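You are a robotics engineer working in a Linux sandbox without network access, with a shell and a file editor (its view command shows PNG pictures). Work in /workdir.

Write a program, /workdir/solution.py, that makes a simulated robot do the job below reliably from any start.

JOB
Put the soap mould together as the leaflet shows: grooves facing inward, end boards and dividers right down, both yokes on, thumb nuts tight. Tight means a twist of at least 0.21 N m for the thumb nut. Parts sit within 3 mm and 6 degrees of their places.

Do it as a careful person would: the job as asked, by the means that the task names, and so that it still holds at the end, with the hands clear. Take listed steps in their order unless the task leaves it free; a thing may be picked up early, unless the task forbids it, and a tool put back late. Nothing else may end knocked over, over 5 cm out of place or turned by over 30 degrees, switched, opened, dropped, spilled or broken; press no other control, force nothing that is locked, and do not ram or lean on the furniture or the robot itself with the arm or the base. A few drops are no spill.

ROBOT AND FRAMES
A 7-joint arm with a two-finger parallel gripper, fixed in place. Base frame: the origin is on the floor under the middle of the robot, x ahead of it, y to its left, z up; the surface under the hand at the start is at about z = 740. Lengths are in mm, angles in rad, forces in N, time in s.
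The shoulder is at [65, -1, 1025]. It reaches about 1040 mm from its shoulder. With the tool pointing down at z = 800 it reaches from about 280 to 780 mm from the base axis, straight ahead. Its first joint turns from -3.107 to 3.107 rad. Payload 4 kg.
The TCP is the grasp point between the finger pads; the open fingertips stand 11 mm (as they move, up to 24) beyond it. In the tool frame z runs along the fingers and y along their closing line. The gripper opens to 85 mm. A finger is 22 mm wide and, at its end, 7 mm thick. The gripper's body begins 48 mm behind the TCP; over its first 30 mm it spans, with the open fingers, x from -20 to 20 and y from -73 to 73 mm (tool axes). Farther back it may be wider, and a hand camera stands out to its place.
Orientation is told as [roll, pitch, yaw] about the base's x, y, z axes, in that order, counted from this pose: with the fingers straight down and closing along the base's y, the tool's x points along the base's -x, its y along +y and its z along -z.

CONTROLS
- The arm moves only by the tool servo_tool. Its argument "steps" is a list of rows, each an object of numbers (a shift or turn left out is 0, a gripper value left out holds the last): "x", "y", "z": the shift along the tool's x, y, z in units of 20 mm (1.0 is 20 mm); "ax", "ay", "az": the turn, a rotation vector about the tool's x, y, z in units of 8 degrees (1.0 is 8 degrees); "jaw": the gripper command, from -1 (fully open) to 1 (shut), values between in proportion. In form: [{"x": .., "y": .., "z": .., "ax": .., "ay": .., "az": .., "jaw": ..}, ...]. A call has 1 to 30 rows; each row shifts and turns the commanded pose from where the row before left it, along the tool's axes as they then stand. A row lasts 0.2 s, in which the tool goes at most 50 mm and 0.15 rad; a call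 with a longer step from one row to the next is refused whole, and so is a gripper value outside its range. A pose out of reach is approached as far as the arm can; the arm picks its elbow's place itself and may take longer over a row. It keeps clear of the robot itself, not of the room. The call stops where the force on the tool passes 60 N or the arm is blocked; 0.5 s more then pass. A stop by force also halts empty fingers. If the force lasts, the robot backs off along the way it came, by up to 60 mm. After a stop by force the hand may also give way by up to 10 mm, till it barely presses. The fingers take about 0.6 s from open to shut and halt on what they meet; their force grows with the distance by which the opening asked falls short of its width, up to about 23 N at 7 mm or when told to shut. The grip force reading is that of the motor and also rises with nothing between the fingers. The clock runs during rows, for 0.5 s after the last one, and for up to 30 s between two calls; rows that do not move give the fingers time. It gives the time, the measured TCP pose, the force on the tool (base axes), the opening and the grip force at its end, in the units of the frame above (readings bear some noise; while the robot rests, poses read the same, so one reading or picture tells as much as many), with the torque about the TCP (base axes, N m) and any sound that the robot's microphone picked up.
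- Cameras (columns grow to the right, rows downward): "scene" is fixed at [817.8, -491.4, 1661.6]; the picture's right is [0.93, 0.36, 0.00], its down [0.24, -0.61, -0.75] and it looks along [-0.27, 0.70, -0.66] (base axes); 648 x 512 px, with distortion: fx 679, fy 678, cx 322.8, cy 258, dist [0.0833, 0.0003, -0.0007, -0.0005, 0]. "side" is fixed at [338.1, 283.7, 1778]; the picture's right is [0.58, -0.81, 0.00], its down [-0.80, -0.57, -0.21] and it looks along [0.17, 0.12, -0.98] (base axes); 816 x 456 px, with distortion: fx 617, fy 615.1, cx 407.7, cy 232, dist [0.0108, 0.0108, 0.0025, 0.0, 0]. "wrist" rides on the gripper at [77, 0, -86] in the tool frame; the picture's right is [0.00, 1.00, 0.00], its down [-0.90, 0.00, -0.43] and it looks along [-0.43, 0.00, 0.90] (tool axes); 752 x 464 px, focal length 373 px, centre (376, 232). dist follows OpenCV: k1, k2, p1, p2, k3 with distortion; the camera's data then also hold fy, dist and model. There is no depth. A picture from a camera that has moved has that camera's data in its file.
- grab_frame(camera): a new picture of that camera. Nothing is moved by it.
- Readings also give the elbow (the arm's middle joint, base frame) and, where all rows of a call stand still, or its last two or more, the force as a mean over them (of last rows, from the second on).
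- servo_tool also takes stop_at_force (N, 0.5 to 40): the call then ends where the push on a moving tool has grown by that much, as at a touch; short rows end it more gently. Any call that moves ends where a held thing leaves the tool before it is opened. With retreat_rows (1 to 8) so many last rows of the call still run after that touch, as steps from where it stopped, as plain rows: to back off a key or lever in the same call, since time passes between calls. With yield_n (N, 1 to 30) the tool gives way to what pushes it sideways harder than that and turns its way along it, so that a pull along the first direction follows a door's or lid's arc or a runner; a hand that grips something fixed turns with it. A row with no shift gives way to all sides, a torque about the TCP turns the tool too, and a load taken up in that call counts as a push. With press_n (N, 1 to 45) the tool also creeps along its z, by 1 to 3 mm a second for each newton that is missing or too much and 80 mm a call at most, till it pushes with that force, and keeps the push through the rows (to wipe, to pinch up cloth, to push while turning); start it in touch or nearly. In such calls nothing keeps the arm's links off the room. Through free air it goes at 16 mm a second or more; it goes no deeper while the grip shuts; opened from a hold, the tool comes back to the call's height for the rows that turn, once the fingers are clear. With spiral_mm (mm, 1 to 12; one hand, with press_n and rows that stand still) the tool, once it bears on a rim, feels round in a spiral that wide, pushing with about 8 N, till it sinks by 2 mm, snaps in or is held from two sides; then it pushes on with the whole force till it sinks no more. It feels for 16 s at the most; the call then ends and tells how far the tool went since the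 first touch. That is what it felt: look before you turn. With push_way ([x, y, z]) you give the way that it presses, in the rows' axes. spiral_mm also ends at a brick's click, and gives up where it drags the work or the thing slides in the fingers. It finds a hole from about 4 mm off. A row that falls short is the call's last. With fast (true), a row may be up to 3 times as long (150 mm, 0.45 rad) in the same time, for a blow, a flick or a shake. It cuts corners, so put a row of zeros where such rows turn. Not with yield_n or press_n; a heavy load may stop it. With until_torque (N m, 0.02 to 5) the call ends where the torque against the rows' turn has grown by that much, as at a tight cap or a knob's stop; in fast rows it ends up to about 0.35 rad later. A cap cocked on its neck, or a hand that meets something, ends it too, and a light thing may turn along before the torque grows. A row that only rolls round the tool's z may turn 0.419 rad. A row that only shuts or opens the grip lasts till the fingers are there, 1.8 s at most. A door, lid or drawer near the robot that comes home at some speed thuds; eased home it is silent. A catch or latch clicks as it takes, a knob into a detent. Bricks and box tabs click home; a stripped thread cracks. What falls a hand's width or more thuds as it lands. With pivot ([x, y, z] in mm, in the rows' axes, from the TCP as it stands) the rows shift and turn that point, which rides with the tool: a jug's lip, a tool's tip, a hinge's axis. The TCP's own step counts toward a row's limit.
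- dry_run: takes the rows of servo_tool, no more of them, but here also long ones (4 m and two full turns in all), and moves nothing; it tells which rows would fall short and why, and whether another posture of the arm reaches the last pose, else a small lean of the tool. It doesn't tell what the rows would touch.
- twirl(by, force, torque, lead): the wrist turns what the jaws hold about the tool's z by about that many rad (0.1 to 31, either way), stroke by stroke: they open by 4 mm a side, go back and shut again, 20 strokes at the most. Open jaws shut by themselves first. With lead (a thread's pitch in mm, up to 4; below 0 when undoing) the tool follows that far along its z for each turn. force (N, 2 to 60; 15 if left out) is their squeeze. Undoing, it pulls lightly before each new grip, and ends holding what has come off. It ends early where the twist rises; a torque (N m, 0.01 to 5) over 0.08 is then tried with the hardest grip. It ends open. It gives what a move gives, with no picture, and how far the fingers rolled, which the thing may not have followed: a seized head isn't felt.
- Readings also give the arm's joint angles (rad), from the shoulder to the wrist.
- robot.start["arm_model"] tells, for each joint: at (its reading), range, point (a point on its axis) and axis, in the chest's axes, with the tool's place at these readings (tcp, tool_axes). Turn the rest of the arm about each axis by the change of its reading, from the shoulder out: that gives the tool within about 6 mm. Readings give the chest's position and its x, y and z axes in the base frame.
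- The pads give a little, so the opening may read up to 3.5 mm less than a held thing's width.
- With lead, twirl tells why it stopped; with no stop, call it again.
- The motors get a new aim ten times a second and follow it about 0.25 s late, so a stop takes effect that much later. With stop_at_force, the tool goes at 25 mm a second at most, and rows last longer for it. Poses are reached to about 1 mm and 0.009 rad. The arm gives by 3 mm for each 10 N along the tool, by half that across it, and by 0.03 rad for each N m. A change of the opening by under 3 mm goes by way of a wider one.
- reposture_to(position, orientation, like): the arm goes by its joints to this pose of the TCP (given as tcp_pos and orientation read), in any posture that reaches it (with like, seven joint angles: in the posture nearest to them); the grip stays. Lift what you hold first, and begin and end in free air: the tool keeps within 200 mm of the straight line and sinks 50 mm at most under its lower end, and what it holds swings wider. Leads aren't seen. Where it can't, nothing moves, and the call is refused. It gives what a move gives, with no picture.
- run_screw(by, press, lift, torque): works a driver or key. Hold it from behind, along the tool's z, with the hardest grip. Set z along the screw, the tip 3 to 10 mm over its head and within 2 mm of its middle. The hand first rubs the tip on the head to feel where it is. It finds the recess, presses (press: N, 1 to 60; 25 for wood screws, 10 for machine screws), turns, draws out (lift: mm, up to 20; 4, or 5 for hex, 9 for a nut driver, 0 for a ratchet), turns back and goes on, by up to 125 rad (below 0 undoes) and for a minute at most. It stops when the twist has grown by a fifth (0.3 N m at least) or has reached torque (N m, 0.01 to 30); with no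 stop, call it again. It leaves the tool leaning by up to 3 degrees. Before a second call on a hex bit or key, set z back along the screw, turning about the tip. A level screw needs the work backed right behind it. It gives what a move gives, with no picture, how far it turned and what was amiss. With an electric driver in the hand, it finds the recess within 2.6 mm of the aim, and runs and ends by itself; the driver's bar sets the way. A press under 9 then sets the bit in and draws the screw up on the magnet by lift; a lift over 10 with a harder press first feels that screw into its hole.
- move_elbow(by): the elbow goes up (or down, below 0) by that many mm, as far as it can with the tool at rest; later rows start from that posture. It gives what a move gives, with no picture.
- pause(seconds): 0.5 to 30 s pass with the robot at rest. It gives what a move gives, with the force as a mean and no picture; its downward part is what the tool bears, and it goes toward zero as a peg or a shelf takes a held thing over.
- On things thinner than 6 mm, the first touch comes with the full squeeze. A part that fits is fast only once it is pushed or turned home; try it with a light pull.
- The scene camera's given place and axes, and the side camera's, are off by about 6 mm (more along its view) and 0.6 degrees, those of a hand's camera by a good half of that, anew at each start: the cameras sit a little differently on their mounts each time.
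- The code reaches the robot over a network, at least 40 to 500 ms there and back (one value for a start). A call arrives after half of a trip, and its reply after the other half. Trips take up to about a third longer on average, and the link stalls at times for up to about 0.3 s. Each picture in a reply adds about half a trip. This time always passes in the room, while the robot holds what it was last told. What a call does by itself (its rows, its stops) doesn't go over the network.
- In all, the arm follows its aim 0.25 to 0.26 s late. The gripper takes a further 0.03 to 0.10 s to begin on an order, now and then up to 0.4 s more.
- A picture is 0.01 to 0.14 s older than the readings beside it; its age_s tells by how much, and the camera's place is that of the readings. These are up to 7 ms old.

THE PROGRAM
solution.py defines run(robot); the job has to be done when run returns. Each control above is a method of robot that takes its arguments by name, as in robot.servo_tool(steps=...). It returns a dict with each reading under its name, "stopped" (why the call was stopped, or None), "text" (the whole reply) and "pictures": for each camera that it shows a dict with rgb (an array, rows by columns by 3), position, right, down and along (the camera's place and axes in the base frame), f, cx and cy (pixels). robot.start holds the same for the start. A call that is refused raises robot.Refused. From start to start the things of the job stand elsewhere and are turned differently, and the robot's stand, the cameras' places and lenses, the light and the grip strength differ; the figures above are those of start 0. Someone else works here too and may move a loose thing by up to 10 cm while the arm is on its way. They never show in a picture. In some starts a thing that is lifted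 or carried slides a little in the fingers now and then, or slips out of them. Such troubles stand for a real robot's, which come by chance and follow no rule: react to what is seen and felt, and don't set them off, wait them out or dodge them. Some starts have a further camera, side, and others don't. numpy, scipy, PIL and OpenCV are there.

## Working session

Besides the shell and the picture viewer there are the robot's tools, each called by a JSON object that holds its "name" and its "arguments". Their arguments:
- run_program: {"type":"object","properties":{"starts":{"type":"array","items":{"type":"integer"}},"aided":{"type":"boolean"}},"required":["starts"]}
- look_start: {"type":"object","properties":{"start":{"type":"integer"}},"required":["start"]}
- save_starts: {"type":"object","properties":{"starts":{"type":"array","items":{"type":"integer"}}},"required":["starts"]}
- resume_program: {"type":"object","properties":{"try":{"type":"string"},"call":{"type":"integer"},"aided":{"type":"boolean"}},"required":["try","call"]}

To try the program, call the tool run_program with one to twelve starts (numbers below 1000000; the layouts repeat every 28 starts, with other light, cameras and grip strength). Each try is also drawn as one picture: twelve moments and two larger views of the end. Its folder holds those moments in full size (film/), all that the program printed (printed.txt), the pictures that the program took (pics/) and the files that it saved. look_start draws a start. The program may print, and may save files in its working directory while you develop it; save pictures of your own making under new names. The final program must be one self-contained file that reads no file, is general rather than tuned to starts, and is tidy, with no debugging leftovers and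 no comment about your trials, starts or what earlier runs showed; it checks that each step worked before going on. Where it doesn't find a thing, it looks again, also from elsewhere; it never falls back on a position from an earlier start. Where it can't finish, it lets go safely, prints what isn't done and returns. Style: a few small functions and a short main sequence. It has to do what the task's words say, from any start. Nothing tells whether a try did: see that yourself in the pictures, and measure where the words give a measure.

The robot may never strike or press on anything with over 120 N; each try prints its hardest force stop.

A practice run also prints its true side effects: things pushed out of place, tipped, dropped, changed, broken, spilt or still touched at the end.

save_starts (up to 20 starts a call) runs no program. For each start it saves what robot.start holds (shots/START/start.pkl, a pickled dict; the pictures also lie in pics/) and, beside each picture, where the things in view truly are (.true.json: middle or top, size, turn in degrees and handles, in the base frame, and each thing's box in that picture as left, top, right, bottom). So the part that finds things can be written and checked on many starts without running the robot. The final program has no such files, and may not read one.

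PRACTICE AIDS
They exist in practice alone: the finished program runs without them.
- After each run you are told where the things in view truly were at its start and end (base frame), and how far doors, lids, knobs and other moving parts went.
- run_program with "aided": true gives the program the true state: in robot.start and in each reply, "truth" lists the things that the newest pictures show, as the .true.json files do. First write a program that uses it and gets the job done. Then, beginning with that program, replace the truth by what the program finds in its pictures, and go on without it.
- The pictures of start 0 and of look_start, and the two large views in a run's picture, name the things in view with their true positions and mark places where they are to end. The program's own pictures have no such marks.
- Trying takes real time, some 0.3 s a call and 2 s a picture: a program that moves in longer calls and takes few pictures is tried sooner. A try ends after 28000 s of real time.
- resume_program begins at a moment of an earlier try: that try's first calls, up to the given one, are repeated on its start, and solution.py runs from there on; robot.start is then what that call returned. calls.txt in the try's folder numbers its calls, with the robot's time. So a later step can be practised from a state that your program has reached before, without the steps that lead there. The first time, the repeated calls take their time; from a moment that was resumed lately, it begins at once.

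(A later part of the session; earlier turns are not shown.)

```bash
cd /workdir; cat src/a_geometry.py src/b_shapes.py src/c_vision.py
```

```text
"""Put the soap mould together: sides, end boards, dividers, yokes, thumb nuts.

Parts are found by fitting edge models to the hand camera's pictures and set in by feel.
Lengths are in mm, angles in rad, forces in N. A pose is a 4 x 4 matrix in the base frame.
"""
import collections
import copy
import functools
import itertools
import types

import cv2
import numpy as np
from numpy.linalg import inv, norm
from scipy.spatial.transform import Rotation

UP = np.array([0.0, 0.0, 1.0])
BENCH = 740.0                    # height of the bench top
RACK = BENCH + 12                # height of the boards that hold the wooden parts
SLOT_Y, SLOT_DEPTH = 36.0, 8.0   # the mould's frame lies in the middle of the base's top face
END_X, DIVIDER_X, STUD_X = 64.1, 21.5, 90.0
STUD_TOP = 72.0
WALL = 55.0                      # height of sides, end boards and dividers
PITCH = 1.25                     # of the studs' thread


class Trouble(Exception):
    """A step did not work."""


# ---------------------------------------------------------------- poses

def pose(at=(0, 0, 0), turn=(0, 0, 0)):
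    T = np.eye(4)
    T[:3, :3], T[:3, 3] = cv2.Rodrigues(np.array(turn, float))[0], at
    return T


def shift(x=0.0, y=0.0, z=0.0):
    return pose((x, y, z))


def spin(x=0.0, y=0.0, z=0.0):
    return pose(turn=(x, y, z))


def placed(T, at):
    """The attitude of T at another point."""
    return shift(*(np.asarray(at) - T[:3, 3])) @ T


def apply(T, points):
    return np.asarray(points, float) @ T[:3, :3].T + T[:3, 3]


def turn_of(T):
    return Rotation.from_matrix(T[:3, :3]).as_rotvec()


def heading(v):
    return np.arctan2(v[1], v[0])


def tilt_of(T):
    return np.arccos(np.clip(T[2, 2], -1, 1))


def wrap(angle):
    return (angle + np.pi) % (2 * np.pi) - np.pi


def unit(v):
    return v / np.maximum(norm(v, axis=-1, keepdims=True), 1e-9)


# ---------------------------------------------------------------- models of the parts

def loop(corners):
    return list(zip(corners, corners[1:] + corners[:1]))


def oblong(x0, x1, y0, y1, z):
    return loop([(x0, y0, z), (x1, y0, z), (x1, y1, z), (x0, y1, z)])


def outline(length, width):
    return oblong(-length / 2, length / 2, -width / 2, width / 2, 0)


def ring(radius, z, sides=16, x=0.0):
    angles = np.arange(sides) * 2 * np.pi / sides
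    return loop([(x + radius * np.cos(a), radius * np.sin(a), z) for a in angles])


def cage(lower, upper):
    """Two outlines and the edges between their corners."""
    return lower + upper + [(a[0], b[0]) for a, b in zip(lower, upper)]


def prism(outline, top):
    """The convex solid over an outline, as half-spaces (normals, offsets)."""
    a, b = np.array(outline, float).transpose(1, 0, 2)
    normals = unit(np.cross(b - a, UP))
    return np.vstack([normals, UP, -UP]), np.r_[(normals * a).sum(1), top, -a[0, 2]]


def block(x0, x1, y0, y1, z0, z1):
    return prism(oblong(x0, x1, y0, y1, z0), z1)


def dots(lines, step, least=1):
    """Points along the lines, and the lines' directions at them."""
    points, ways = [], []
    for a, b in np.array(lines, float):
        count = max(least, round(norm(b - a) / step))
        points += [a + (b - a) * (i + 0.5) / count for i in range(count)]
        ways += [unit(b - a)] * count
    return np.array(points), np.array(ways)


class Shape:
    """A thing's edges and convex solids. Its frame lies in the middle of its top face, x along its length."""

    def __init__(self, name, size, lines, solids, step, pinch=0.0, folds=2, sure=0.6):
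        self.name, self.size, self.lines, self.solids = name, np.array(size, float), lines, solids
        self.points, self.ways = dots(lines, step)
        self.middle = np.array([0, 0, -self.size[2] / 2])
        self.pinch = pinch                                                # how far under the top it is held
        self.sure = sure                                                  # the least score of a true fit
        self.alike = [spin(z=2 * np.pi * k / folds) for k in range(folds)]    # turns that leave it as it is

    def counting(self, counts):
        """The shape with each of its edge points counted so many times."""
        shape = copy.copy(self)
        shape.points, shape.ways = (np.repeat(a, counts, 0) for a in (self.points, self.ways))
        return shape

    def top(self, T):
        """Only the edges of the faces that look upward at the pose T."""
        axis = np.argmax(np.abs(T[2, :3]))
        heights = self.points[:, axis] * np.sign(T[2, axis])
        return self.counting((heights > heights.max() - (7.5 if T[2, 2] < -0.7 else 0.5)) & (self.ways[:, axis] == 0))

    def favouring(self, way, times):
        """The shape with more weight on the edges that run that way."""
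        return self.counting(np.where(np.abs(self.ways @ way) > 0.9, times, 1))


def plate(name, width, pinch):
    """An end board or a divider. Its two lower corners are cut off."""
    corners = [(33.5, 0), (33.5, 2 - WALL), (31.5, -WALL), (-31.5, -WALL), (-33.5, 2 - WALL), (-33.5, 0)]
    lines = cage(*[loop([(x, y, z) for x, z in corners]) for y in (-width / 2, width / 2)])
    return Shape(name, (67, width, WALL), lines, [block(-33.5, 33.5, -width / 2, width / 2, -WALL, 0)], 1.5, pinch)


def rack(length, slots):
    """A board with two rows of slots, each slot given by its ends and its width."""
    lines = outline(length, 200)
    lines += [line for a, b, width in slots for y in (0, 55) for line in oblong(a, b, y - width / 2, y + width / 2, 0)]
    return Shape("rack", (length, 200, 12), lines, [block(-length / 2, length / 2, -100, 100, -12, 0)], 4)


def mould_base():
    """Its solids leave the two slots for the sides free."""
    lines = outline(250, 130)
    solids = [block(-125, 125, -65, 65, -30, -SLOT_DEPTH), block(-125, 125, 7 - SLOT_Y, SLOT_Y - 7, -30, 0)]
    for sign in (-1, 1):
        lines += ring(3, STUD_TOP, 12, sign * STUD_X)
        solids += [prism(ring(4, 0, 8, sign * STUD_X), STUD_TOP),
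                   block(*sorted((sign * 106, sign * 125)), -65, 65, -30, 0),
                   block(-125, 125, *sorted((sign * (SLOT_Y + 7), sign * 65)), -30, 0)]
    return Shape("mould base", (250, 130, 30), lines, solids, 3)


def grooved_side():
    """The grooves face +y."""
    lines = cage(oblong(-105, 105, -6, 2, -WALL), oblong(-105, 105, -6, 2, 0))
    solids = [block(-105, 105, -6, 2, -WALL, 0)]
    cuts = [-105, -END_X - 4.4, -END_X + 4.4, -DIVIDER_X - 2.4, -DIVIDER_X + 2.4]
    cuts += [-x for x in cuts[::-1]]
    for a, b in zip(cuts[::2], cuts[1::2]):
        lines += oblong(a + 1.5, b - 1.5, 2, 6, 0)[1:] + [((a, 6, -WALL), (b, 6, -WALL))]
        lines += [((x, 6, -WALL), (x, 6, -4)) for x in (a, b)]
        solids += [block(a, b, 2, 6, -WALL, -3), block(a + 1.5, b - 1.5, 2, 6, -WALL, 0)]
    return Shape("grooved side", (210, 12, WALL), lines, solids, 2.5, pinch=20, folds=1)


def clamp_yoke():
    lines = oblong(-52, 52, -11, 11, 0) + oblong(-42.5, 42.5, -11, 11, -10) + ring(5, 0) + ring(5, -10)
    solids = [block(-52, 52, -11, 11, -10, 0)]
    for a, b in ((-52, -45), (45, 52)):
        feet = oblong(a, b, -11, 11, -17)
        lines += feet + [(p, (*p[:2], 0 if abs(p[0]) == 52 else -10)) for p, _ in feet]
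        solids.append(block(a, b, -11, 11, -17, -10))
    return Shape("clamp yoke", (104, 22, 17), lines, solids, 2, pinch=5, sure=0.57)


def thumb_nut():
    lines = cage(ring(14.6, -10.3, 10), ring(14.6, 0, 10)) + ring(4.5, 0) + ring(8, -15) + ring(4.5, -15)
    solids = [prism(ring(14.6, -10.3, 10), 0), prism(ring(8, -15), -10.3)]
    return Shape("thumb nut", (30, 28.5, 15), lines, solids, 1.5, pinch=5, folds=10, sure=0.52)


BASE, SIDE, YOKE, NUT = mould_base(), grooved_side(), clamp_yoke(), thumb_nut()
END, DIVIDER = plate("end board", 8, 7), plate("divider", 4, 18)
BOARDS = (SIDE, END, DIVIDER)
LONG_RACK, SQUARE_RACK = rack(250, [(-106, 106, 14)]), rack(200, [(-84.5, -15.5, 10), (15, 84, 6)])

# What the hand keeps out of, in the mould's frame: the wall at the bench's end and the leaflet that leans behind.
ROOM = types.SimpleNamespace(solids=[block(-2000, -565, -2000, 2000, -100, 2000),
                                     (np.array([(0, -0.9, 0.43), UP]), np.array([-195, 250]))])


def reach_of_tips(opening):
    """How far the fingertips stand beyond the TCP; they swing on links of 57 mm."""
    return np.sqrt(57.15 ** 2 - (opening / 2 - 5.4) ** 2) - 32.5


def finger_solids(opening):
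    tip, y = reach_of_tips(opening), opening / 2
    boxes = [(12, y, y + 9, tip - 40, tip + 1), (20, y + 3, y + 36, -70, tip - 34)]
    return [block(-x, x, *sorted((s * a, s * b)), z0, z1) for x, a, b, z0, z1 in boxes for s in (-1, 1)]


@functools.lru_cache(64)
def hand_points(opening):
    """Points on the outside of the fingers, the gripper and its camera, in the tool frame."""
    tip, y, wide = reach_of_tips(opening), opening / 2, 62 + opening / 8
    cuts = [(11, y, y + 7.5, tip - d) for d in (0, 4, 8)] + [(13, y, y + 12, tip - d) for d in range(14, 40, 5)]
    cuts += [(19, y, y + 26, tip - 48), (20, y, y + 34, tip - 60), (20, 0, wide, -65), (38, 0, wide, -90)]
    half = dots([line for x, a, b, z in cuts for line in oblong(-x, x, a, b, z)], 4)[0]
    half = np.vstack([half, [(x, b, tip) for x in (-11, 11) for b in (y, y + 7.5)]])
    camera = dots([((x, -48, -72), (x, 48, -72)) for x in np.linspace(50, 105, 11)], 5.5)[0]
    wrist = dots(ring(48, -150) + ring(50, -300), 10)[0]
    return np.vstack([half, half * [1, -1, 1], camera, wrist])


def clearance(points, things):
    """About how far each point stays from the bench and from the things (shape, pose)."""
    room = [points[:, 2] - BENCH]
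    for shape, T in things:
        local = apply(inv(T), points)
        room += [(normals @ local.T - offsets[:, None]).max(0) for normals, offsets in shape.solids]
    return np.min(room, 0)


def hidden(points, eye, solids):
    """Which points the solids hide from the eye."""
    out = np.zeros(len(points), bool)
    for normals, offsets in solids:
        room, rate = offsets[:, None] - 0.15 - normals @ points.T, normals @ (eye - points).T
        t = room / np.where(np.abs(rate) < 1e-9, 1e-9, rate)
        out |= np.where(rate < 0, t, 0).max(0) < np.where(rate >= 0, t, 1).min(0)
    return out


# ---------------------------------------------------------------- pictures

EYE = shift(76.8, 0, -86.7) @ spin(y=-0.4445) @ spin(z=np.pi / 2)    # the hand camera in the tool frame


class View:
    """A picture with its camera. `mount` corrects the camera's given pose."""

    def __init__(self, picture, mount=np.eye(4), opening=None):
        axes = np.array([picture["right"], picture["down"], picture["along"]]).T
        self.given = pose(picture["position"], Rotation.from_matrix(axes).as_rotvec())
        self.camera, self.tool = self.given @ mount, self.given @ inv(EYE)
        self.focus = np.array([picture["f"], picture.get("fy", picture["f"])])
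        self.centre = np.array([picture["cx"], picture["cy"]])
        self.bulge = picture.get("dist", [0.0])[0]
        self.fingers = [] if opening is None else finger_solids(opening)
        self.rgb = cv2.GaussianBlur(np.float32(picture["rgb"]), (0, 0), 0.7)
        self.slopes = slopes_of(self.rgb)

    def pixels(self, points):
        q = apply(inv(self.camera), points)
        xy = q[..., :2] / np.maximum(q[..., 2:], 1.0)
        return xy * (1 + self.bulge * (xy ** 2).sum(-1, keepdims=True)) * self.focus + self.centre

    def shows(self, points, things=(), margin=4):
        """Which points lie in the picture, clear of the fingers and of the things (shape, pose)."""
        uv = self.pixels(points)
        free = ((uv > margin) & (uv < np.array(self.rgb.shape[1::-1]) - margin)).all(1)
        for solids, T in [(self.fingers, self.tool)] + [(s.solids, T) for s, T in things]:
            free &= ~hidden(apply(inv(T), points), apply(inv(T), self.camera[:3, 3]), solids)
        return free

    def from_above(self, centre, radius, step, others=()):
        """The picture laid on the level plane through centre (columns: x, rows: y), and where it is valid."""
        ticks = np.arange(-radius, radius, step)
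        grid = centre + np.stack([*np.meshgrid(ticks, ticks), np.zeros((len(ticks),) * 2)], -1)
        coarse = grid[::4, ::4]
        valid = np.float32(self.shows(coarse.reshape(-1, 3), others)).reshape(coarse.shape[:2])
        valid = cv2.erode(cv2.resize(valid, grid.shape[:2]), np.ones((5, 5)))
        return sample(self.rgb, self.pixels(grid)), valid, grid


def sample(image, uv):
    return cv2.remap(image, np.float32(uv), None, cv2.INTER_LINEAR, borderMode=cv2.BORDER_REPLICATE)


def slopes_of(image, blur=0.0):
    image = cv2.GaussianBlur(image, (0, 0), blur) if blur else image
    return [cv2.Sobel(image, cv2.CV_32F, *d, scale=1 / 8) for d in ((1, 0), (0, 1))]


def clearness(contrast, half):
    """From 0 to 1, with 0.5 at the contrast `half`."""
    square = np.maximum(contrast, 0) ** 2
    return square / (square + half ** 2)


def match_edges(view, points, ways, reach):
    """For each model point: the edge's normal in the picture, the px to the likeliest edge, its clearness."""
    uv = view.pixels(points)
    along = unit(view.pixels(points + 0.1 * ways) - uv)[:, None]
    normal = along[..., ::-1] * [-1, 1]
    offsets = np.arange(-2 * reach - 3.5, 2 * reach + 3.6, 0.5)
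    spots = uv[:, None] + offsets[:, None] * normal
    gx, gy = (sum(sample(g, spots + k * along) for k in (-1, 1)) / 2 for g in view.slopes)
    slope, askew = (norm(gx * n[..., :1] + gy * n[..., 1:], axis=-1) for n in (normal, along))
    a, b, c = slope[:, 5:-7], slope[:, 6:-6], slope[:, 7:-5]
    where = offsets[6:-6] + 0.25 * np.clip((a - c) / np.minimum(a - 2 * b + c, -1e-6), -1, 1)
    rise = b - np.maximum(np.minimum(slope[:, :-12], slope[:, 12:]), askew[:, 6:-6])    # shadows are soft
    strength = clearness(rise / (sample(view.rgb, spots[:, 6:-6]).mean(-1) + 25), 0.025) * (b >= a) * (b > c)
    best = np.arange(len(uv)), np.argmax(strength * b ** 0.3 * np.exp(-0.5 * (where / reach) ** 2), 1)
    return normal[:, 0], where[best], strength[best]


def visible_edges(shape, T, view, others, floor):
    """The shape's edge points that the view shows above the floor, and their directions."""
    points = apply(T, shape.points)
    keep = view.shows(points, [(shape, T), *others]) & (points[:, 2] > floor)
    keep &= norm(np.cross(shape.ways @ T[:3, :3].T, unit(points - view.camera[:3, 3])), axis=1) > 0.2
    return shape.points[keep], shape.ways[keep]


def fit(shape, T, views, slack, reaches=(4, 2.5, 1.5, 1), others=(), floor=0.0, calibrate=False):
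    """Refine the pose T until the shape's edges lie on those in the views.

    slack is how far (3 shifts, 3 turns, in the part's frame) the truth may lie from T. With calibrate the
    camera's mount is refined too. Gives the pose and the share of the visible edges that were found."""
    prior = np.diag(1 / np.r_[slack, [4, 4, 4, 0.01, 0.01, 0.01] if calibrate else [1e-6] * 6] ** 2)
    total = np.zeros(12)
    for reach in np.repeat(reaches, 2):
        lhs, rhs, found, across = prior.copy(), -prior @ total, [], []
        for view in views:
            points, ways = visible_edges(shape, T, view, others, floor)
            if len(points) < 5:
                continue
            normal, gap, strength = match_edges(view, apply(T, points), ways @ T[:3, :3].T, reach)
            to_camera = inv(view.camera) @ T
            q = apply(to_camera, points)
            g = np.c_[normal, -(normal * q[:, :2]).sum(1) / q[:, 2]] * view.focus[0] / q[:, 2:]
            h = g @ to_camera[:3, :3]
            rows = np.c_[h, np.cross(points, h), -g, -np.cross(q, g)]
            weight = strength / (1 + (1.5 * gap / reach) ** 2) ** 2 / reach ** 2
            lhs, rhs = lhs + rows.T * weight @ rows, rhs + rows.T @ (weight * gap)
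            found.append(strength * np.exp(-0.5 * (gap / max(1.0, 0.6 * reach)) ** 2))
            across.append(np.abs(ways[:, 0]) < 0.9)
        if not found:
            return T, 0.0
        step = np.linalg.solve(lhs, rhs)
        total, T = total + step, T @ pose(step[:3], step[3:6])
        for view in views if calibrate else ():
            view.camera = view.camera @ pose(step[6:9], step[9:])
    found, across = np.concatenate(found), np.concatenate(across)
    return T, np.sqrt(found.sum() / (len(found) + 15) * found[across].sum() / (across.sum() + 4))


def edge_maps(image):
    """For each of 16 directions, how clearly an edge runs that way through the image's points."""
    (gx, gy), soft = slopes_of(np.log(image + 12)), slopes_of(np.log(image + 12), 3)
    steep = np.sqrt((gx * gx + gy * gy).sum(-1)) + 1e-6
    sharp = clearness(steep - 1.3 * np.sqrt(np.square(soft).sum((0, -1))), 0.035)
    angles = np.float32(np.arange(16) * np.pi / 16)
    return [sharp * (norm(gy * np.cos(a) - gx * np.sin(a), axis=-1) / steep) ** 12 for a in angles]


def outline_search(view, centre, lines, count, step=1.0, others=(), yaws=(0, np.pi)):
    """The likeliest level poses of a flat outline round about the centre and at its height."""
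    image, valid, grid = view.from_above(centre, 220, step, others)
    points, ways = dots(lines, 4 * step, least=7)
    pad, size = int(norm(points, axis=1).max() / step) + 2, len(grid)
    maps = [np.pad(cv2.GaussianBlur(strength, (0, 0), 0.7) * valid + 0.2 * (1 - valid), pad, constant_values=0.2)
            for strength in edge_maps(image)]
    hits = []
    for yaw in np.arange(*yaws, 1.6 / pad):
        cells = np.round(apply(spin(z=yaw), points)[:, :2] / step).astype(int) + pad
        kinds = np.round((heading(ways.T) + yaw) * 16 / np.pi).astype(int) % 16
        votes = np.zeros((size, size), np.float32)
        for (x, y), kind in zip(cells, kinds):
            votes += maps[kind][y:y + size, x:x + size]
        peaks = np.argwhere(votes >= np.maximum(cv2.dilate(votes, np.ones((7, 7))), 0.3 * len(points)))
        peaks = peaks[np.argsort(-votes[tuple(peaks.T)])[:count]]
        hits += [(votes[i, j], grid[i, j], yaw) for i, j in peaks]
    poses = []
    for _, at, yaw in sorted(hits, key=lambda hit: -hit[0]):
        if all(norm(at - T[:3, 3]) > 6 * step or abs(np.sin(yaw - heading(T[:, 0]))) > 0.2 for T in poses):
            poses.append(pose(at, (0, 0, yaw)))
            if len(poses) == count:
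                break
    return poses


def straight_edges(view):
    """The straight edges in the picture, each as the two rays to its ends."""
    ends = cv2.createLineSegmentDetector().detect(np.uint8(np.sqrt(view.rgb[..., 0] * 255)))[0].reshape(-1, 2, 2)
    ends = ends[norm(ends[:, 0] - ends[:, 1], axis=1) > 25]
    return np.dstack([(ends - view.centre) / view.focus, np.ones((len(ends), 2))]) @ view.camera[:3, :3].T


def lines_in_space(views):
    """The lines that arise where each edge in one view is taken for each edge in another."""
    lines = []
    for (a, rays), (b, others) in itertools.permutations([(view, straight_edges(view)) for view in views], 2):
        normals = np.cross(others[:, 0], others[:, 1])
        depths = normals @ (b.camera - a.camera)[:3, 3] / (rays @ normals.T + 1e-9)
        lines += [(a.camera[:3, 3] + rays[:, :, None] * depths[..., None]).swapaxes(1, 2).reshape(-1, 2, 3)]
    return np.vstack(lines)


def support(view, maps, lines):
    """How well each of the lines lies on edges in the view."""
    a, b = np.moveaxis(view.pixels(lines), -2, 0)
    kinds = np.round(np.arctan2((b - a)[..., 1], (b - a)[..., 0]) * 16 / np.pi).astype(int) % 16
    spots = [np.clip(np.round(a + s * (b - a)), 0, np.array(maps.shape[:0:-1]) - 1).astype(int)
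             for s in np.linspace(0.07, 0.93, 7)]
    return np.mean([maps[kinds, uv[..., 1], uv[..., 0]] for uv in spots], 0)


def boxes_on(line, size):
    """Poses of a box, framed in its middle, with one of its long or upright edges on the line."""
    way = line[1] - line[0]
    along = spin(z=heading(way)) @ spin(y=-np.arcsin(unit(way)[2]))
    rolls = np.array([along @ spin(x=roll) for roll in np.arange(72) * np.pi / 36])
    anchors = [(end, turn @ shift(*size / 2 * corner)) for end, sign in enumerate((1, -1)) for y in (-1, 1)
               for turn, corner in ((np.eye(4), (sign, y, 1)), (spin(y=np.pi / 2), (1, y, sign)))]
    return np.vstack([shift(*line[end]) @ rolls @ anchor for end, anchor in anchors])


def new_edges(view, things):
    """The view's edge maps, blurred and without the edges of the things that are known."""
    maps = edge_maps(view.rgb)
    for shape, T in things:
        points, ways = visible_edges(shape, T, view, things, 0.0)
        for a, b in zip(*(view.pixels(apply(T, points + end * ways)) for end in (-1.5, 1.5))):
            for kind in round(heading(b - a) * 16 / np.pi) + np.arange(-1, 2):
                cv2.line(maps[kind % 16], np.int32(a.round()), np.int32(b.round()), 0.2, 4)
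    return np.array([cv2.GaussianBlur(cv2.dilate(m, np.ones((3, 3))), (0, 0), 1.5) for m in maps])


def box_search(views, size, things, centre, radius, count):
    """The likeliest poses of a box that lies anyhow among the things, round about the centre."""
    maps, lines = [new_edges(view, things) for view in views], lines_in_space(views)
    lengths = norm(lines[:, 0] - lines[:, 1], axis=1)
    near = (norm((lines - centre)[..., :2], axis=-1) < radius) & (lines[..., 2] < BENCH + 140)
    lines = lines[(lengths > 22) & (lengths < size[0] + 8) & near.all(1)]
    lines = lines[np.minimum(clearance(lines[:, 0], things), clearance(lines[:, 1], things)) > 1.5]
    votes = np.prod([0.1 + support(view, m, lines) for view, m in zip(views, maps)], 0)
    x, y, z = size / 2
    edges = np.array([edge for edge in cage(oblong(-x, x, -y, y, -z), oblong(-x, x, -y, y, z))
                      if norm(np.subtract(*edge)) > 15])
    hits, points = [], dots(edges, 8)[0]
    for line in lines[np.argsort(-votes)[:150]]:
        poses = boxes_on(line, size)
        there = np.einsum("pij,enj->peni", poses[:, :3, :3], edges) + poses[:, None, None, :3, 3]
        votes = np.prod([support(view, m, there).mean(1) for view, m in zip(views, maps)], 0)
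        votes *= there[..., 2].min((1, 2)) > BENCH - 6
        free = (i for i in np.argsort(-votes)[:8] if clearance(apply(poses[i], points), things).min() > -5)
        hits += [(votes[i], poses[i]) for i in itertools.islice(free, 1)]
    poses = []
    for _, T in sorted(hits, key=lambda hit: -hit[0]):
        if all(norm((T - other)[:3, 3]) > 3 for other in poses):
            poses.append(T)
    return poses[:count]
```

```bash
cd /workdir; cat src/d_arm.py src/e_find.py
```

```text
# ---------------------------------------------------------------- the arm

SHOULDER = np.array([60.0, 0.0, 1025.0])
UPPER_ARM, FOREARM, WRIST = 420.8, 314.4, 309.5
STRETCH = 722.0                  # from the shoulder to the wrist at most
STRAIGHT = 0.3                   # a wrist that is bent less, or the other way, is moved by its joints
DOWN = spin(y=np.pi)             # the tool's attitude at orientation [0, 0, 0]
CLEAR = BENCH + 115              # the mould and its parts are lower than this
SLIDE = 30.0                     # how far a load may slide down between the fingers


def hand_pose(at, side, lean=0.0):
    """Fingers down at a point, the camera toward the heading `side`, the wrist leaning away from it."""
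    return pose(at, (0, 0, side + np.pi)) @ DOWN @ spin(y=lean)


def bearing(at):
    """The heading of a point as seen from the shoulder."""
    return heading(np.asarray(at)[:2] - SHOULDER[:2])


def wrist_of(T):
    """From the shoulder to the wrist."""
    return T[:3, 3] - WRIST * T[:3, 2] - SHOULDER


def joints_for(T):
    """The joint angles at a pose of the tool in the arm's usual posture, with the elbow up."""
    wrist = wrist_of(T)
    elbow = np.arccos(np.clip((wrist @ wrist - UPPER_ARM ** 2 - FOREARM ** 2) / (2 * UPPER_ARM * FOREARM), -1, 1))
    pitch = np.arccos(unit(wrist)[2]) - np.arctan2(FOREARM * np.sin(elbow), UPPER_ARM + FOREARM * np.cos(elbow))
    hand = spin(y=-pitch - elbow) @ spin(z=-heading(wrist)) @ T
    twist, bend, last = -heading(hand[:, 2]), tilt_of(hand), heading(hand[2])
    if abs(twist) > np.pi / 2:    # the wrist bends the other way
        twist, bend, last = wrap(twist + np.pi), -bend, wrap(last + np.pi)
    return np.array([heading(wrist), pitch, 0, elbow, twist, bend, last])


def tool_at(joints):
    """The tool's pose at these joint angles."""
    turn, pitch, drift, elbow, twist, bend, last = joints
    T = pose(SHOULDER, (0, 0, turn)) @ spin(y=pitch) @ spin(z=-drift) @ shift(z=UPPER_ARM) @ spin(y=elbow)
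    return T @ spin(z=-twist) @ shift(z=FOREARM) @ spin(y=bend) @ shift(z=WRIST) @ spin(z=np.pi - last)


def swing_and_roll(T):
    """The tool's lean from straight down, and its camera's heading counted from straight away from the robot."""
    axis = np.array([T[1, 2], -T[0, 2], 0])
    swing = unit(axis) * np.arctan2(norm(axis), -T[2, 2])
    return swing, wrap(heading(spin(*-swing) @ T[:, 0]) - bearing(T[:3, 3]))


def strain(T):
    """How awkward a pose of the tool, and the way up from it, is for the arm; infinite where it can't be had."""
    if -T[2, 2] < np.cos(1.05):
        return np.inf
    (swing, roll), stretch = swing_and_roll(T), norm(wrist_of(T) + 30 * UP)
    if stretch > STRETCH or abs(roll) > 2.5:
        return np.inf
    cost = 5 * swing @ swing + 0.15 * roll ** 2 + max(0.0, stretch + 20 - STRETCH) / 20
    for elbow, twist, bend, last in (joints_for(shift(z=up) @ T)[3:] for up in (0, 120)):
        if elbow > 2.35 or not 0.2 < abs(bend) < 1.95 or abs(last) > 2.93 or abs(twist + last - roll) > np.pi:
            return np.inf
        cost += 1.5 * (bend < STRAIGHT)
    return cost


def eased(T):
    """T, leant a little about the fingertips if it is out of the arm's reach otherwise."""
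    angle = np.clip(1.3 * (norm(wrist_of(T) + 30 * UP) - STRETCH) / WRIST, 0, 0.2)
    tips = T @ shift(z=20)
    return placed(spin(*angle * unit(np.cross(wrist_of(T), UP))) @ tips, tips[:3, 3]) @ shift(z=-20) if angle else T


def path_to(start, goal, stride, joints):
    """Poses along a straight line, eased at both ends. The camera never swings past the last joint's stop."""
    (swing0, roll0), (swing1, roll1) = swing_and_roll(start), swing_and_roll(goal)
    roll0 = joints[4] + joints[6] + wrap(roll0 - joints[4] - joints[6])
    roll1 = roll0 + wrap(roll1 - roll0) if abs(roll1) > 2.7 else roll1
    way, side = goal[:3, 3] - start[:3, 3], bearing(start[:3, 3]) + roll0
    roll = wrap(bearing(goal[:3, 3]) - bearing(start[:3, 3])) + roll1 - roll0
    count = int(max(norm(way) / stride, (abs(roll) + norm(swing1 - swing0)) / min(0.13, stride / 100))) + 1
    shares = np.r_[0.3, 0.7, np.ones(count - 1), 0.7, 0.3] if count > 1 else np.ones(1)
    return [pose(start[:3, 3] + s * way, swing0 + s * (swing1 - swing0)) @ hand_pose((0, 0, 0), side + s * roll)
            for s in np.cumsum(shares) / shares.sum()]


def row_of(step):
    """A step in the tool's frame as a row of servo_tool."""
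    values = np.r_[step[:3, 3] / 20, turn_of(step) / np.radians(8)]
    return dict(zip(("x", "y", "z", "ax", "ay", "az"), map(float, values)))


def apart(A, B):
    """The distance and the angle between two poses."""
    return norm((A - B)[:3, 3]), norm(turn_of(inv(A) @ B))


class Arm:
    """The robot, with its last reading, its commanded pose, its camera's mount and what it holds."""

    def __init__(self, robot):
        self.robot, self.mount, self.room = robot, np.eye(4), []
        self.load, self.grip_width = None, 0.0
        self.held, self.left = np.eye(4), np.eye(4)    # the load in the tool frame, and where it last was in the room
        self.take(robot.start)
        self.aim = self.tool

    def take(self, reading):
        self.reading, self.opening, self.joints = reading, reading["gripper_width"], reading["joint angles"]
        self.tool = pose(reading["tcp_pos"], Rotation.from_euler("xyz", reading["orientation"]).as_rotvec()) @ DOWN

    def call(self, control, aim=None, **arguments):
        """Use one of the robot's controls. Tells whether the tool came to the aim."""
        try:
            self.take(getattr(self.robot, control)(**arguments))
        except self.robot.Refused as refusal:
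            print("%s was refused: %s" % (control, refusal))
            return False
        arrived = aim is not None and not self.reading["stopped"] and np.less(apart(aim, self.tool), (5, 0.04)).all()
        error = inv(aim) @ self.tool if arrived else None
        self.aim = aim @ pose(0.4 * error[:3, 3], 0.4 * turn_of(error)) if arrived else self.tool
        self.left = self.tool @ self.held if self.load else self.left
        if self.load and (self.opening < self.grip_width - 2.5 or "left the tool" in str(self.reading["stopped"])):
            name, self.load = self.load.name, None
            raise Trouble("the %s slipped out of the fingers" % name)
        return arrived

    def follow(self, way, **options):
        """Go through up to 30 poses in one call."""
        rows = [row_of(inv(a) @ b) for a, b in zip([self.aim] + way, way)]
        return self.call("servo_tool", None if "press_n" in options else way[-1], steps=rows, **options)

    def move(self, goal, stride=40.0, high=False, **options):
        """Go straight to the goal; with `high`, over all things. Tells whether the arm went the whole way."""
        way = path_to(self.aim, goal, stride, self.joints) + [goal]
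        way = [self.lifted(T) for T in way] if high else way
        return all(self.follow(way[first:first + 30], **options) for first in range(0, len(way), 30))

    def settle(self, goal):
        """Go to a goal nearby and take out what the arm is off by."""
        for _ in range(3):
            self.move(goal, 10)
            if np.less(apart(self.tool, goal), (0.7, 0.008)).all():
                break

    def grip(self, opening):
        """Set the opening, letting go of any load; 0 shuts with all the force."""
        self.load = None
        self.call("servo_tool", self.aim, steps=[{"jaw": float(np.clip(1 - opening / 42.5, -1, 1))}])

    def lifted(self, T):
        """T, raised till the hand and its load are clear of everything on the bench."""
        lowest = apply(T, hand_points(self.opening))[:, 2].min()
        if self.load:
            lowest = min(lowest, apply(T @ self.held, self.load.points)[:, 2].min() - SLIDE)
        return shift(z=max(0.0, CLEAR - lowest)) @ T

    def drawn_in(self, T):
        """T, drawn toward the robot till it is within reach and the hand is clear of the room's walls."""
        while norm((T[:3, 3] - SHOULDER)[:2]) > 300 and (
                norm(wrist_of(T)) > STRETCH or clearance(apply(T, hand_points(85)), self.room).min() < 0):
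            T = shift(*(3 * unit((SHOULDER - T[:3, 3]) * [1, 1, 0]))) @ T
        return T

    def reposture(self, joints):
        """Go toward these joint angles in short steps that keep above everything."""
        for like in np.linspace(self.joints, joints, int(np.abs(joints - self.joints).max() / 0.3) + 2)[1:]:
            T = self.drawn_in(self.lifted(tool_at(like)))
            self.call("reposture_to", T, position=T[:3, 3].tolist(), like=like.tolist(),
                      orientation=Rotation.from_matrix((T @ inv(DOWN))[:3, :3]).as_euler("xyz").tolist())

    def unwind(self):
        """Get back to the usual posture if the elbow has drifted or the wrist has flipped. Only in free air."""
        if abs(self.joints[2]) > 0.7:
            self.call("move_elbow", by=300)
        if abs(self.joints[2]) > 1.1 or abs(self.joints[4]) > 2:
            self.reposture(joints_for(spin(z=bearing(self.tool[:3, 3])) @ hand_pose((450, 0, CLEAR + 170), 0)))

    def go(self, goal, high=False):
        """Move through free air, with a second go if the arm falls short."""
        if np.greater(apart(self.aim, goal), (1.5, 0.02)).any() and not self.move(goal, high=high):
            if high and not self.reading["stopped"]:
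                self.unwind()
            if self.reading["stopped"] or not (self.move(goal, 25, high) or apart(self.tool, goal)[0] < 30):
                raise Trouble("the arm did not get where it was sent (%s)" % self.reading["stopped"])

    def travel(self, goal):
        """Go up, across and down to the goal."""
        above = self.drawn_in(self.lifted(goal))
        self.go(self.drawn_in(self.lifted(self.aim)))
        if min(self.joints[5], joints_for(above)[5]) < STRAIGHT:
            self.reposture(joints_for(above))
        self.go(above, high=True)
        self.unwind()
        self.go(above, high=True)
        self.go(goal)

    def view(self):
        picture = self.robot.grab_frame(camera="wrist")["pictures"]["wrist"]
        return View(picture, self.mount, self.opening)

    def look(self, target, distance, side, lean=0.0):
        """Take a picture of the target from that far or more, with the camera toward the heading `side`."""
        side = bearing(target) + np.clip(wrap(side - bearing(target)), -2.3, 2.3)
        for lean in np.arange(lean, 0.6, 0.1):
            T = hand_pose((0, 0, 0), side, lean)
            sight = (T @ EYE)[:3, :3] @ unit(np.array([0, -0.1, 1]))
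            T = shift(*(target - (T @ EYE)[:3, 3] - distance * sight)) @ T
            T = shift(*(sight * (self.lifted(T) - T)[2, 3] / sight[2])) @ T
            if norm(self.drawn_in(T) - T) < 30 or abs(wrap(side - bearing(target))) > 1.2:
                break
        self.travel(self.drawn_in(T))
        return self.view()


# ---------------------------------------------------------------- finding things

UPRIGHT, REVERSED = np.eye(4), spin(z=np.pi)
RACKED = RACK - SLOT_DEPTH + WALL
CLOSING = (7, 5, 3, 2, 1)    # how far, in px, a fit from close by looks for edges, round by round

# How things show from above: the width of the outline, its height, and the poses that go with it.
OUTLINES = {
    SIDE: [(12, RACKED, [UPRIGHT, REVERSED])], END: [(8, RACKED, [UPRIGHT])], DIVIDER: [(4, RACKED, [UPRIGHT])],
    YOKE: [(22, BENCH + 23, [UPRIGHT]), (17, BENCH + 21, [spin(x=0.35), spin(x=-0.35)]),
           (10, BENCH + 24, [turn @ spin(x=np.pi / 2) @ shift(0, -11, 5) for turn in YOKE.alike])]}

# The attitudes in which parts may lie.
ATTITUDES = {
    SIDE: [UPRIGHT, REVERSED], END: [UPRIGHT], DIVIDER: [UPRIGHT],
    YOKE: [spin(x=roll) for roll in (0, 0.3, -0.3, np.pi / 2, -np.pi / 2, np.pi)] + [spin(y=0.13), spin(y=-0.13)],
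    NUT: [spin(z=way * np.pi / 4) @ spin(y=tilt) @ spin(z=turn) for turn in (0, np.pi / 10)
          for tilt, ways in ((0, 1), (0.45, 8), (1.0, 8), (np.pi / 2, 8), (np.pi, 1)) for way in range(ways)]}

# Where to look from, in the mould's frame.
STATIONS = [(-280, -50), (270, -50), (-190, -120), (190, -130), (-380, -100), (370, -110), (0, -170), (0, 40)]


def peaks_of(image, grid, least, spacing):
    """The grid's points at the image's peaks, highest first."""
    peaks = np.argwhere(image >= np.maximum(cv2.dilate(image, np.ones((spacing, spacing))), least))
    return [grid[i, j] for i, j in sorted(peaks, key=lambda peak: -image[tuple(peak)])]


def brown_patches(views):
    """Places at the height of the base's top that look brown in the views."""
    total = 0
    for view in views:
        image, valid, grid = view.from_above(np.array([0, 0, BENCH + 30]), 900, 5.0)
        red, green, blue = cv2.split(image)
        brown = np.clip((red / (green + 3) - 1.2) / 0.3, 0, 1) * (green > 0.85 * blue) * valid
        total += np.maximum(cv2.GaussianBlur(brown, (0, 0), 9) - 1.3 * cv2.GaussianBlur(brown, (0, 0), 25), 0)
    return peaks_of(total * (np.abs(norm(grid[..., :2], axis=-1) - 600) < 170), grid, 0.1, 41)


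def brass_patches(views, centre, heights):
    """Places at one of the heights that look like brass in all the views."""
    layers, grids = [], []
    for height in heights:
        patches = []
        for view in views:
            image, valid, grid = view.from_above(np.r_[centre[:2], height], 220, 1.0)
            red, green, blue = cv2.split(image)
            brass = np.clip((np.minimum(red / 1.05, green) / (blue + 4) - 1.4) / 0.4, 0, 1) * valid
            patches.append(cv2.GaussianBlur(brass, (0, 0), 8) - cv2.GaussianBlur(brass, (0, 0), 20))
        layers.append(np.mean(patches, 0))
        grids.append(grid)
    grid = np.take_along_axis(np.array(grids), np.argmax(layers, 0)[None, ..., None], 0)[0]
    return peaks_of(np.max(layers, 0), grid, 0.3 / len(views) ** 0.5, 25)


def best_fit(shape, guesses, views, slack, reaches, others=(), floor=0.0):
    """The pose that fits best, starting from each of the guesses, and its score."""
    def refined(T):
        if shape is not YOKE:
            return fit(shape, T, views, slack, reaches, others, floor)
        T, score = fit(shape.top(T), T, views, slack, reaches, others)    # its sides mirror the bench and hardly show
        return T, (score + fit(shape, T, views, slack, (2, 1), others)[1]) / 2
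    return max(map(refined, guesses), key=lambda result: result[1])


def base_near(arm, place):
    """The base's pose, with y pointing away from the robot, or None. Calibrates the camera's mount on it."""
    views = [arm.look(place, 330, bearing(place), 0.3)]
    guesses = outline_search(views[0], place, outline(*BASE.size[:2]), 8, 2.0)
    if not guesses:
        return None
    T, score = best_fit(BASE, guesses, views, [10, 10, 5, 0.01, 0.01, 0.05], (6, 4, 2, 1))
    note("base first", show(T), score)
    if score > 0.5:
        T = placed(spin(z=heading(T[:, 0]) + np.pi * (T[:2, 1] @ T[:2, 3] < 0)), np.r_[T[:2, 3], place[2]])
        views += [arm.look(T[:3, 3], 240, heading(T[:, 1]) + turn) for turn in (-np.pi / 2, 0, np.pi / 2)]
        T, score = fit(BASE, T, views, [10, 10, 1, 1e-4, 1e-4, 0.05], (12, 8, 5, 3, 2, 1, 1), calibrate=True)
        note("base", show(T), score)
        if score > 0.65:
            arm.mount = inv(views[0].given) @ views[0].camera
            return T


def find_base(arm):
    """The base's pose. The likeliest places in the pictures are visited; failing that, more pictures are taken."""
    views, start = [View(picture) for picture in arm.robot.start["pictures"].values()], bearing(arm.tool[:3, 3])
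    for turn in (0.0, -0.6, 0.4, None):
        for place in [place for place in brown_patches(views) if abs(wrap(bearing(place) - start)) < 1.2][:2]:
            T = base_near(arm, place)
            if T is not None:
                return T
        if turn is not None:
            arm.travel(hand_pose(apply(spin(z=start + turn), [420, 0, BENCH + 300]), start + turn, 0.6))
            views = [arm.view(), View(arm.robot.grab_frame(camera="scene")["pictures"]["scene"])]
    raise Trouble("the mould base was not found")


def follow_base(arm, built):
    """Measure the base anew. If it has been shifted, so has all that is built on it."""
    mould = built[0][1]
    views = [arm.look(mould[:3, 3], 280, heading(mould[:, 1]) + turn) for turn in (-1.4, 0, 1.4)]
    guesses = outline_search(views[1], mould[:3, 3], outline(*BASE.size[:2]), 8, 2.0)
    guesses = [mould] + [T if T[:3, 1] @ mould[:3, 1] > 0 else T @ REVERSED for T in guesses]
    for _ in range(2):
        T, score = best_fit(BASE, guesses, views, [10, 10, 0.01, 1e-4, 1e-4, 0.05], (8, 5, 3, 2, 1), built[1:])
        guesses = [T @ shift(x, y) for x in (-8, 0, 8) for y in (-8, 0, 8)]    # its foot may pass for its top edge
    note("base again", (inv(mould) @ T)[:3, 3], turn_of(inv(mould) @ T) * 100, round(score, 2))
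    if score > 0.5 and np.greater(apart(T, mould), (1.2, 0.012)).any():
        built[:] = [(shape, T @ inv(mould) @ place) for shape, place in built]


def floor_of(shape):
    """The height under which a loose part is hidden by its slot."""
    return RACK + 1 if shape in BOARDS else 0.0


def spot(shape, view, centre, built):
    """Likely poses of the shape round about the centre, the best first."""
    if shape is NUT:
        return [shift(*place) @ shift(z=3) for place in brass_patches([view], centre, [RACK + 5])]
    found = []
    for width, height, poses in OUTLINES[shape]:
        for level in outline_search(view, np.r_[centre[:2], height], outline(shape.size[0], width), 12, 1.0, built):
            guesses, slack = [level @ T for T in poses], [4, 4, 3, 0.02, 0.02, 0.05]
            found.append(best_fit(shape, guesses, [view], slack, (3, 2, 1), built, floor_of(shape)))
    note("spot", shape.name, [round(float(s), 2) for _, s in sorted(found, key=lambda result: -result[1])[:5]])
    return [T for T, score in sorted(found, key=lambda result: -result[1]) if score > 0.4]


def examine(arm, shape, T, view, built):
    """Look at a part, spotted in the view, from two sides. Gives its pose and how well it fits."""
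    at, eye = apply(T, shape.middle), view.camera[:3, 3]
    views = [view] + [arm.look(at, 190, bearing(at) + turn) for turn in (-0.8, 0.8)]
    give, rises = {NUT: 0.2, YOKE: 0.1}.get(shape, 0.05), (0,) if shape is NUT else (0, -8, 8)
    guesses = [pose(at + rise * (eye - at) / (eye - at)[2], (0, 0, heading(T[:, 0]))) @ attitude @ shift(*-shape.middle)
               for attitude in ATTITUDES[shape] for rise in rises]
    for _ in range(2):
        T, score = best_fit(shape, guesses, views, [4, 4, 4, give, give, give], CLOSING, built, floor_of(shape))
        guesses = [shift(z=up) @ T for up in (-12, -6, 0, 6, 12)]    # one edge may pass for the next
    return T, score


def loose(shape, T, built):
    """Whether a part can be at T, and is none of those already set in."""
    depth = -clearance(apply(T, shape.points), built)
    return depth.max() < 4.5 and np.mean(depth > -1) < 0.6


def racks_in(view, centre, mould):
    """The rack on that side of the mould as a list of (shape, pose), empty if the view doesn't show it."""
    rack, yaw = LONG_RACK if apply(inv(mould), centre)[0] < 0 else SQUARE_RACK, heading(mould[:, 0])
    levels = outline_search(view, np.r_[centre[:2], RACK], rack.lines, 1, 1.0, yaws=(yaw - 0.4, yaw + 0.4))
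    fits = [fit(rack, T, [view], [4, 4, 0.01, 1e-4, 1e-4, 0.03], (3, 2, 1)) for T in levels]
    note("rack", [(show(T), score) for T, score in fits])
    return [(rack, T) for T, score in fits if score > 0.4]


def search(arm, shape, built, station):
    """A loose part that the view of this station shows and the rack beside it, or None."""
    mould = built[0][1]
    centre, tried = apply(mould, [*station, 0]), []
    least = shape.sure - 0.05 if shape is DIVIDER else shape.sure    # standing, a divider shows little of itself
    view = arm.look(centre, 330, heading(mould[:, 1]), 0.3)
    for T in [T for T in spot(shape, view, centre, built) if loose(shape, shift(z=8) @ T, built)][:5]:
        if all(norm((T - other)[:2, 3]) > 15 for other in tried):
            tried.append(T)
            T, score = examine(arm, shape, T, view, built)
            note("examined", shape.name, show(T), score)
            if score > least and loose(shape, T, built):
                return T, racks_in(view, centre, mould)
    return None


def strays_in(views, shape, at, built):
    """The fits for a part that lies anyhow round about that point, the best and nearest first."""
    if shape is NUT:
        to_middle, turns = shift(z=5), ATTITUDES[NUT]
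        places = [shift(*place) for place in brass_patches(views, at, BENCH + np.arange(10, 110, 6))[:3]]
    else:
        box = shape.size - (0, 0, 7 * (shape is YOKE))
        to_middle, turns = shift(z=box[2] / 2), [np.eye(4), *(spin(*np.pi * axis) for axis in np.eye(3))]
        places = box_search(views, box, built, at, 160 + box[0] / 2, 14)
    fits = []
    for box_pose in places:
        guesses = [box_pose @ turn @ to_middle for turn in turns]
        T, score = best_fit(shape, guesses, views, [4, 4, 4] + [0.15] * 3, CLOSING, built)
        if shape is not NUT and score > 0.45:
            guesses = [T @ inv(to_middle) @ turn @ to_middle for turn in turns]
            T, score = best_fit(shape, guesses, views, [1, 1, 1] + [0.02] * 3, (2, 1), built)
        fits.append((T, score))
    fits = [(T, score) for T, score in fits if loose(shape, T, built)]
    return sorted(fits, key=lambda result: norm(result[0][:2, 3] - at[:2]) / 2000 - result[1])


def search_stray(arm, shape, built, racks, last, closer=True):
    """A part that has come down anyhow near the pose that it last had and the things beside it, or None."""
    at = np.r_[apply(last, shape.middle)[:2], BENCH + 30]
    views = [arm.look(at, 230, bearing(at) + turn) for turn in (-1.4, 0, 1.4)]
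    fits = strays_in(views, shape, at, built)
    note("strays", shape.name, len(arm.robot.log), [(show(T), round(float(score), 2)) for T, score in fits[:3]])
    for T, score in [(T, score) for T, score in fits if score > shape.sure - 0.1 and loose(shape, T, racks)][:1]:
        if shape is SIDE and T[2, 1] < -0.7 and T[:3, 0] @ last[:3, 0] < 0:    # its back doesn't tell which edge is up
            T = T @ shift(z=-WALL) @ spin(y=np.pi)
        if closer and (score < shape.sure or norm((apply(T, shape.middle) - at)[:2]) > 80):
            return search_stray(arm, shape, built, racks, T, closer=False)
        if score > shape.sure:
            return T, [(shape, other) for other, score in fits if score > 0.5 and norm((other - T)[:3, 3]) > 25
                       and loose(shape, T, [(shape, other)])]
    return None


def find(arm, shape, built, racks, near, last):
    """A loose part's pose and the things beside it. Racks that are seen are added to `racks`.

    The search begins where the hand last had a part, if it did, then near that place in the mould's frame."""
    mould, stations = built[0][1], sorted(STATIONS, key=lambda station: norm(np.subtract(station, near)))
    found = last is not None and search_stray(arm, shape, built, list(racks.items()), last)
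    for station in stations:
        found = found or search(arm, shape, built, station)
    for station in stations:
        found = found or search_stray(arm, shape, built, list(racks.items()), mould @ shift(*station))
    if not found:
        raise Trouble("no loose %s was found" % shape.name)
    racks.update((other, T) for other, T in found[1] if other is not shape)
    return found[0], list(racks.items()) + [thing for thing in found[1] if thing[0] is shape]
```

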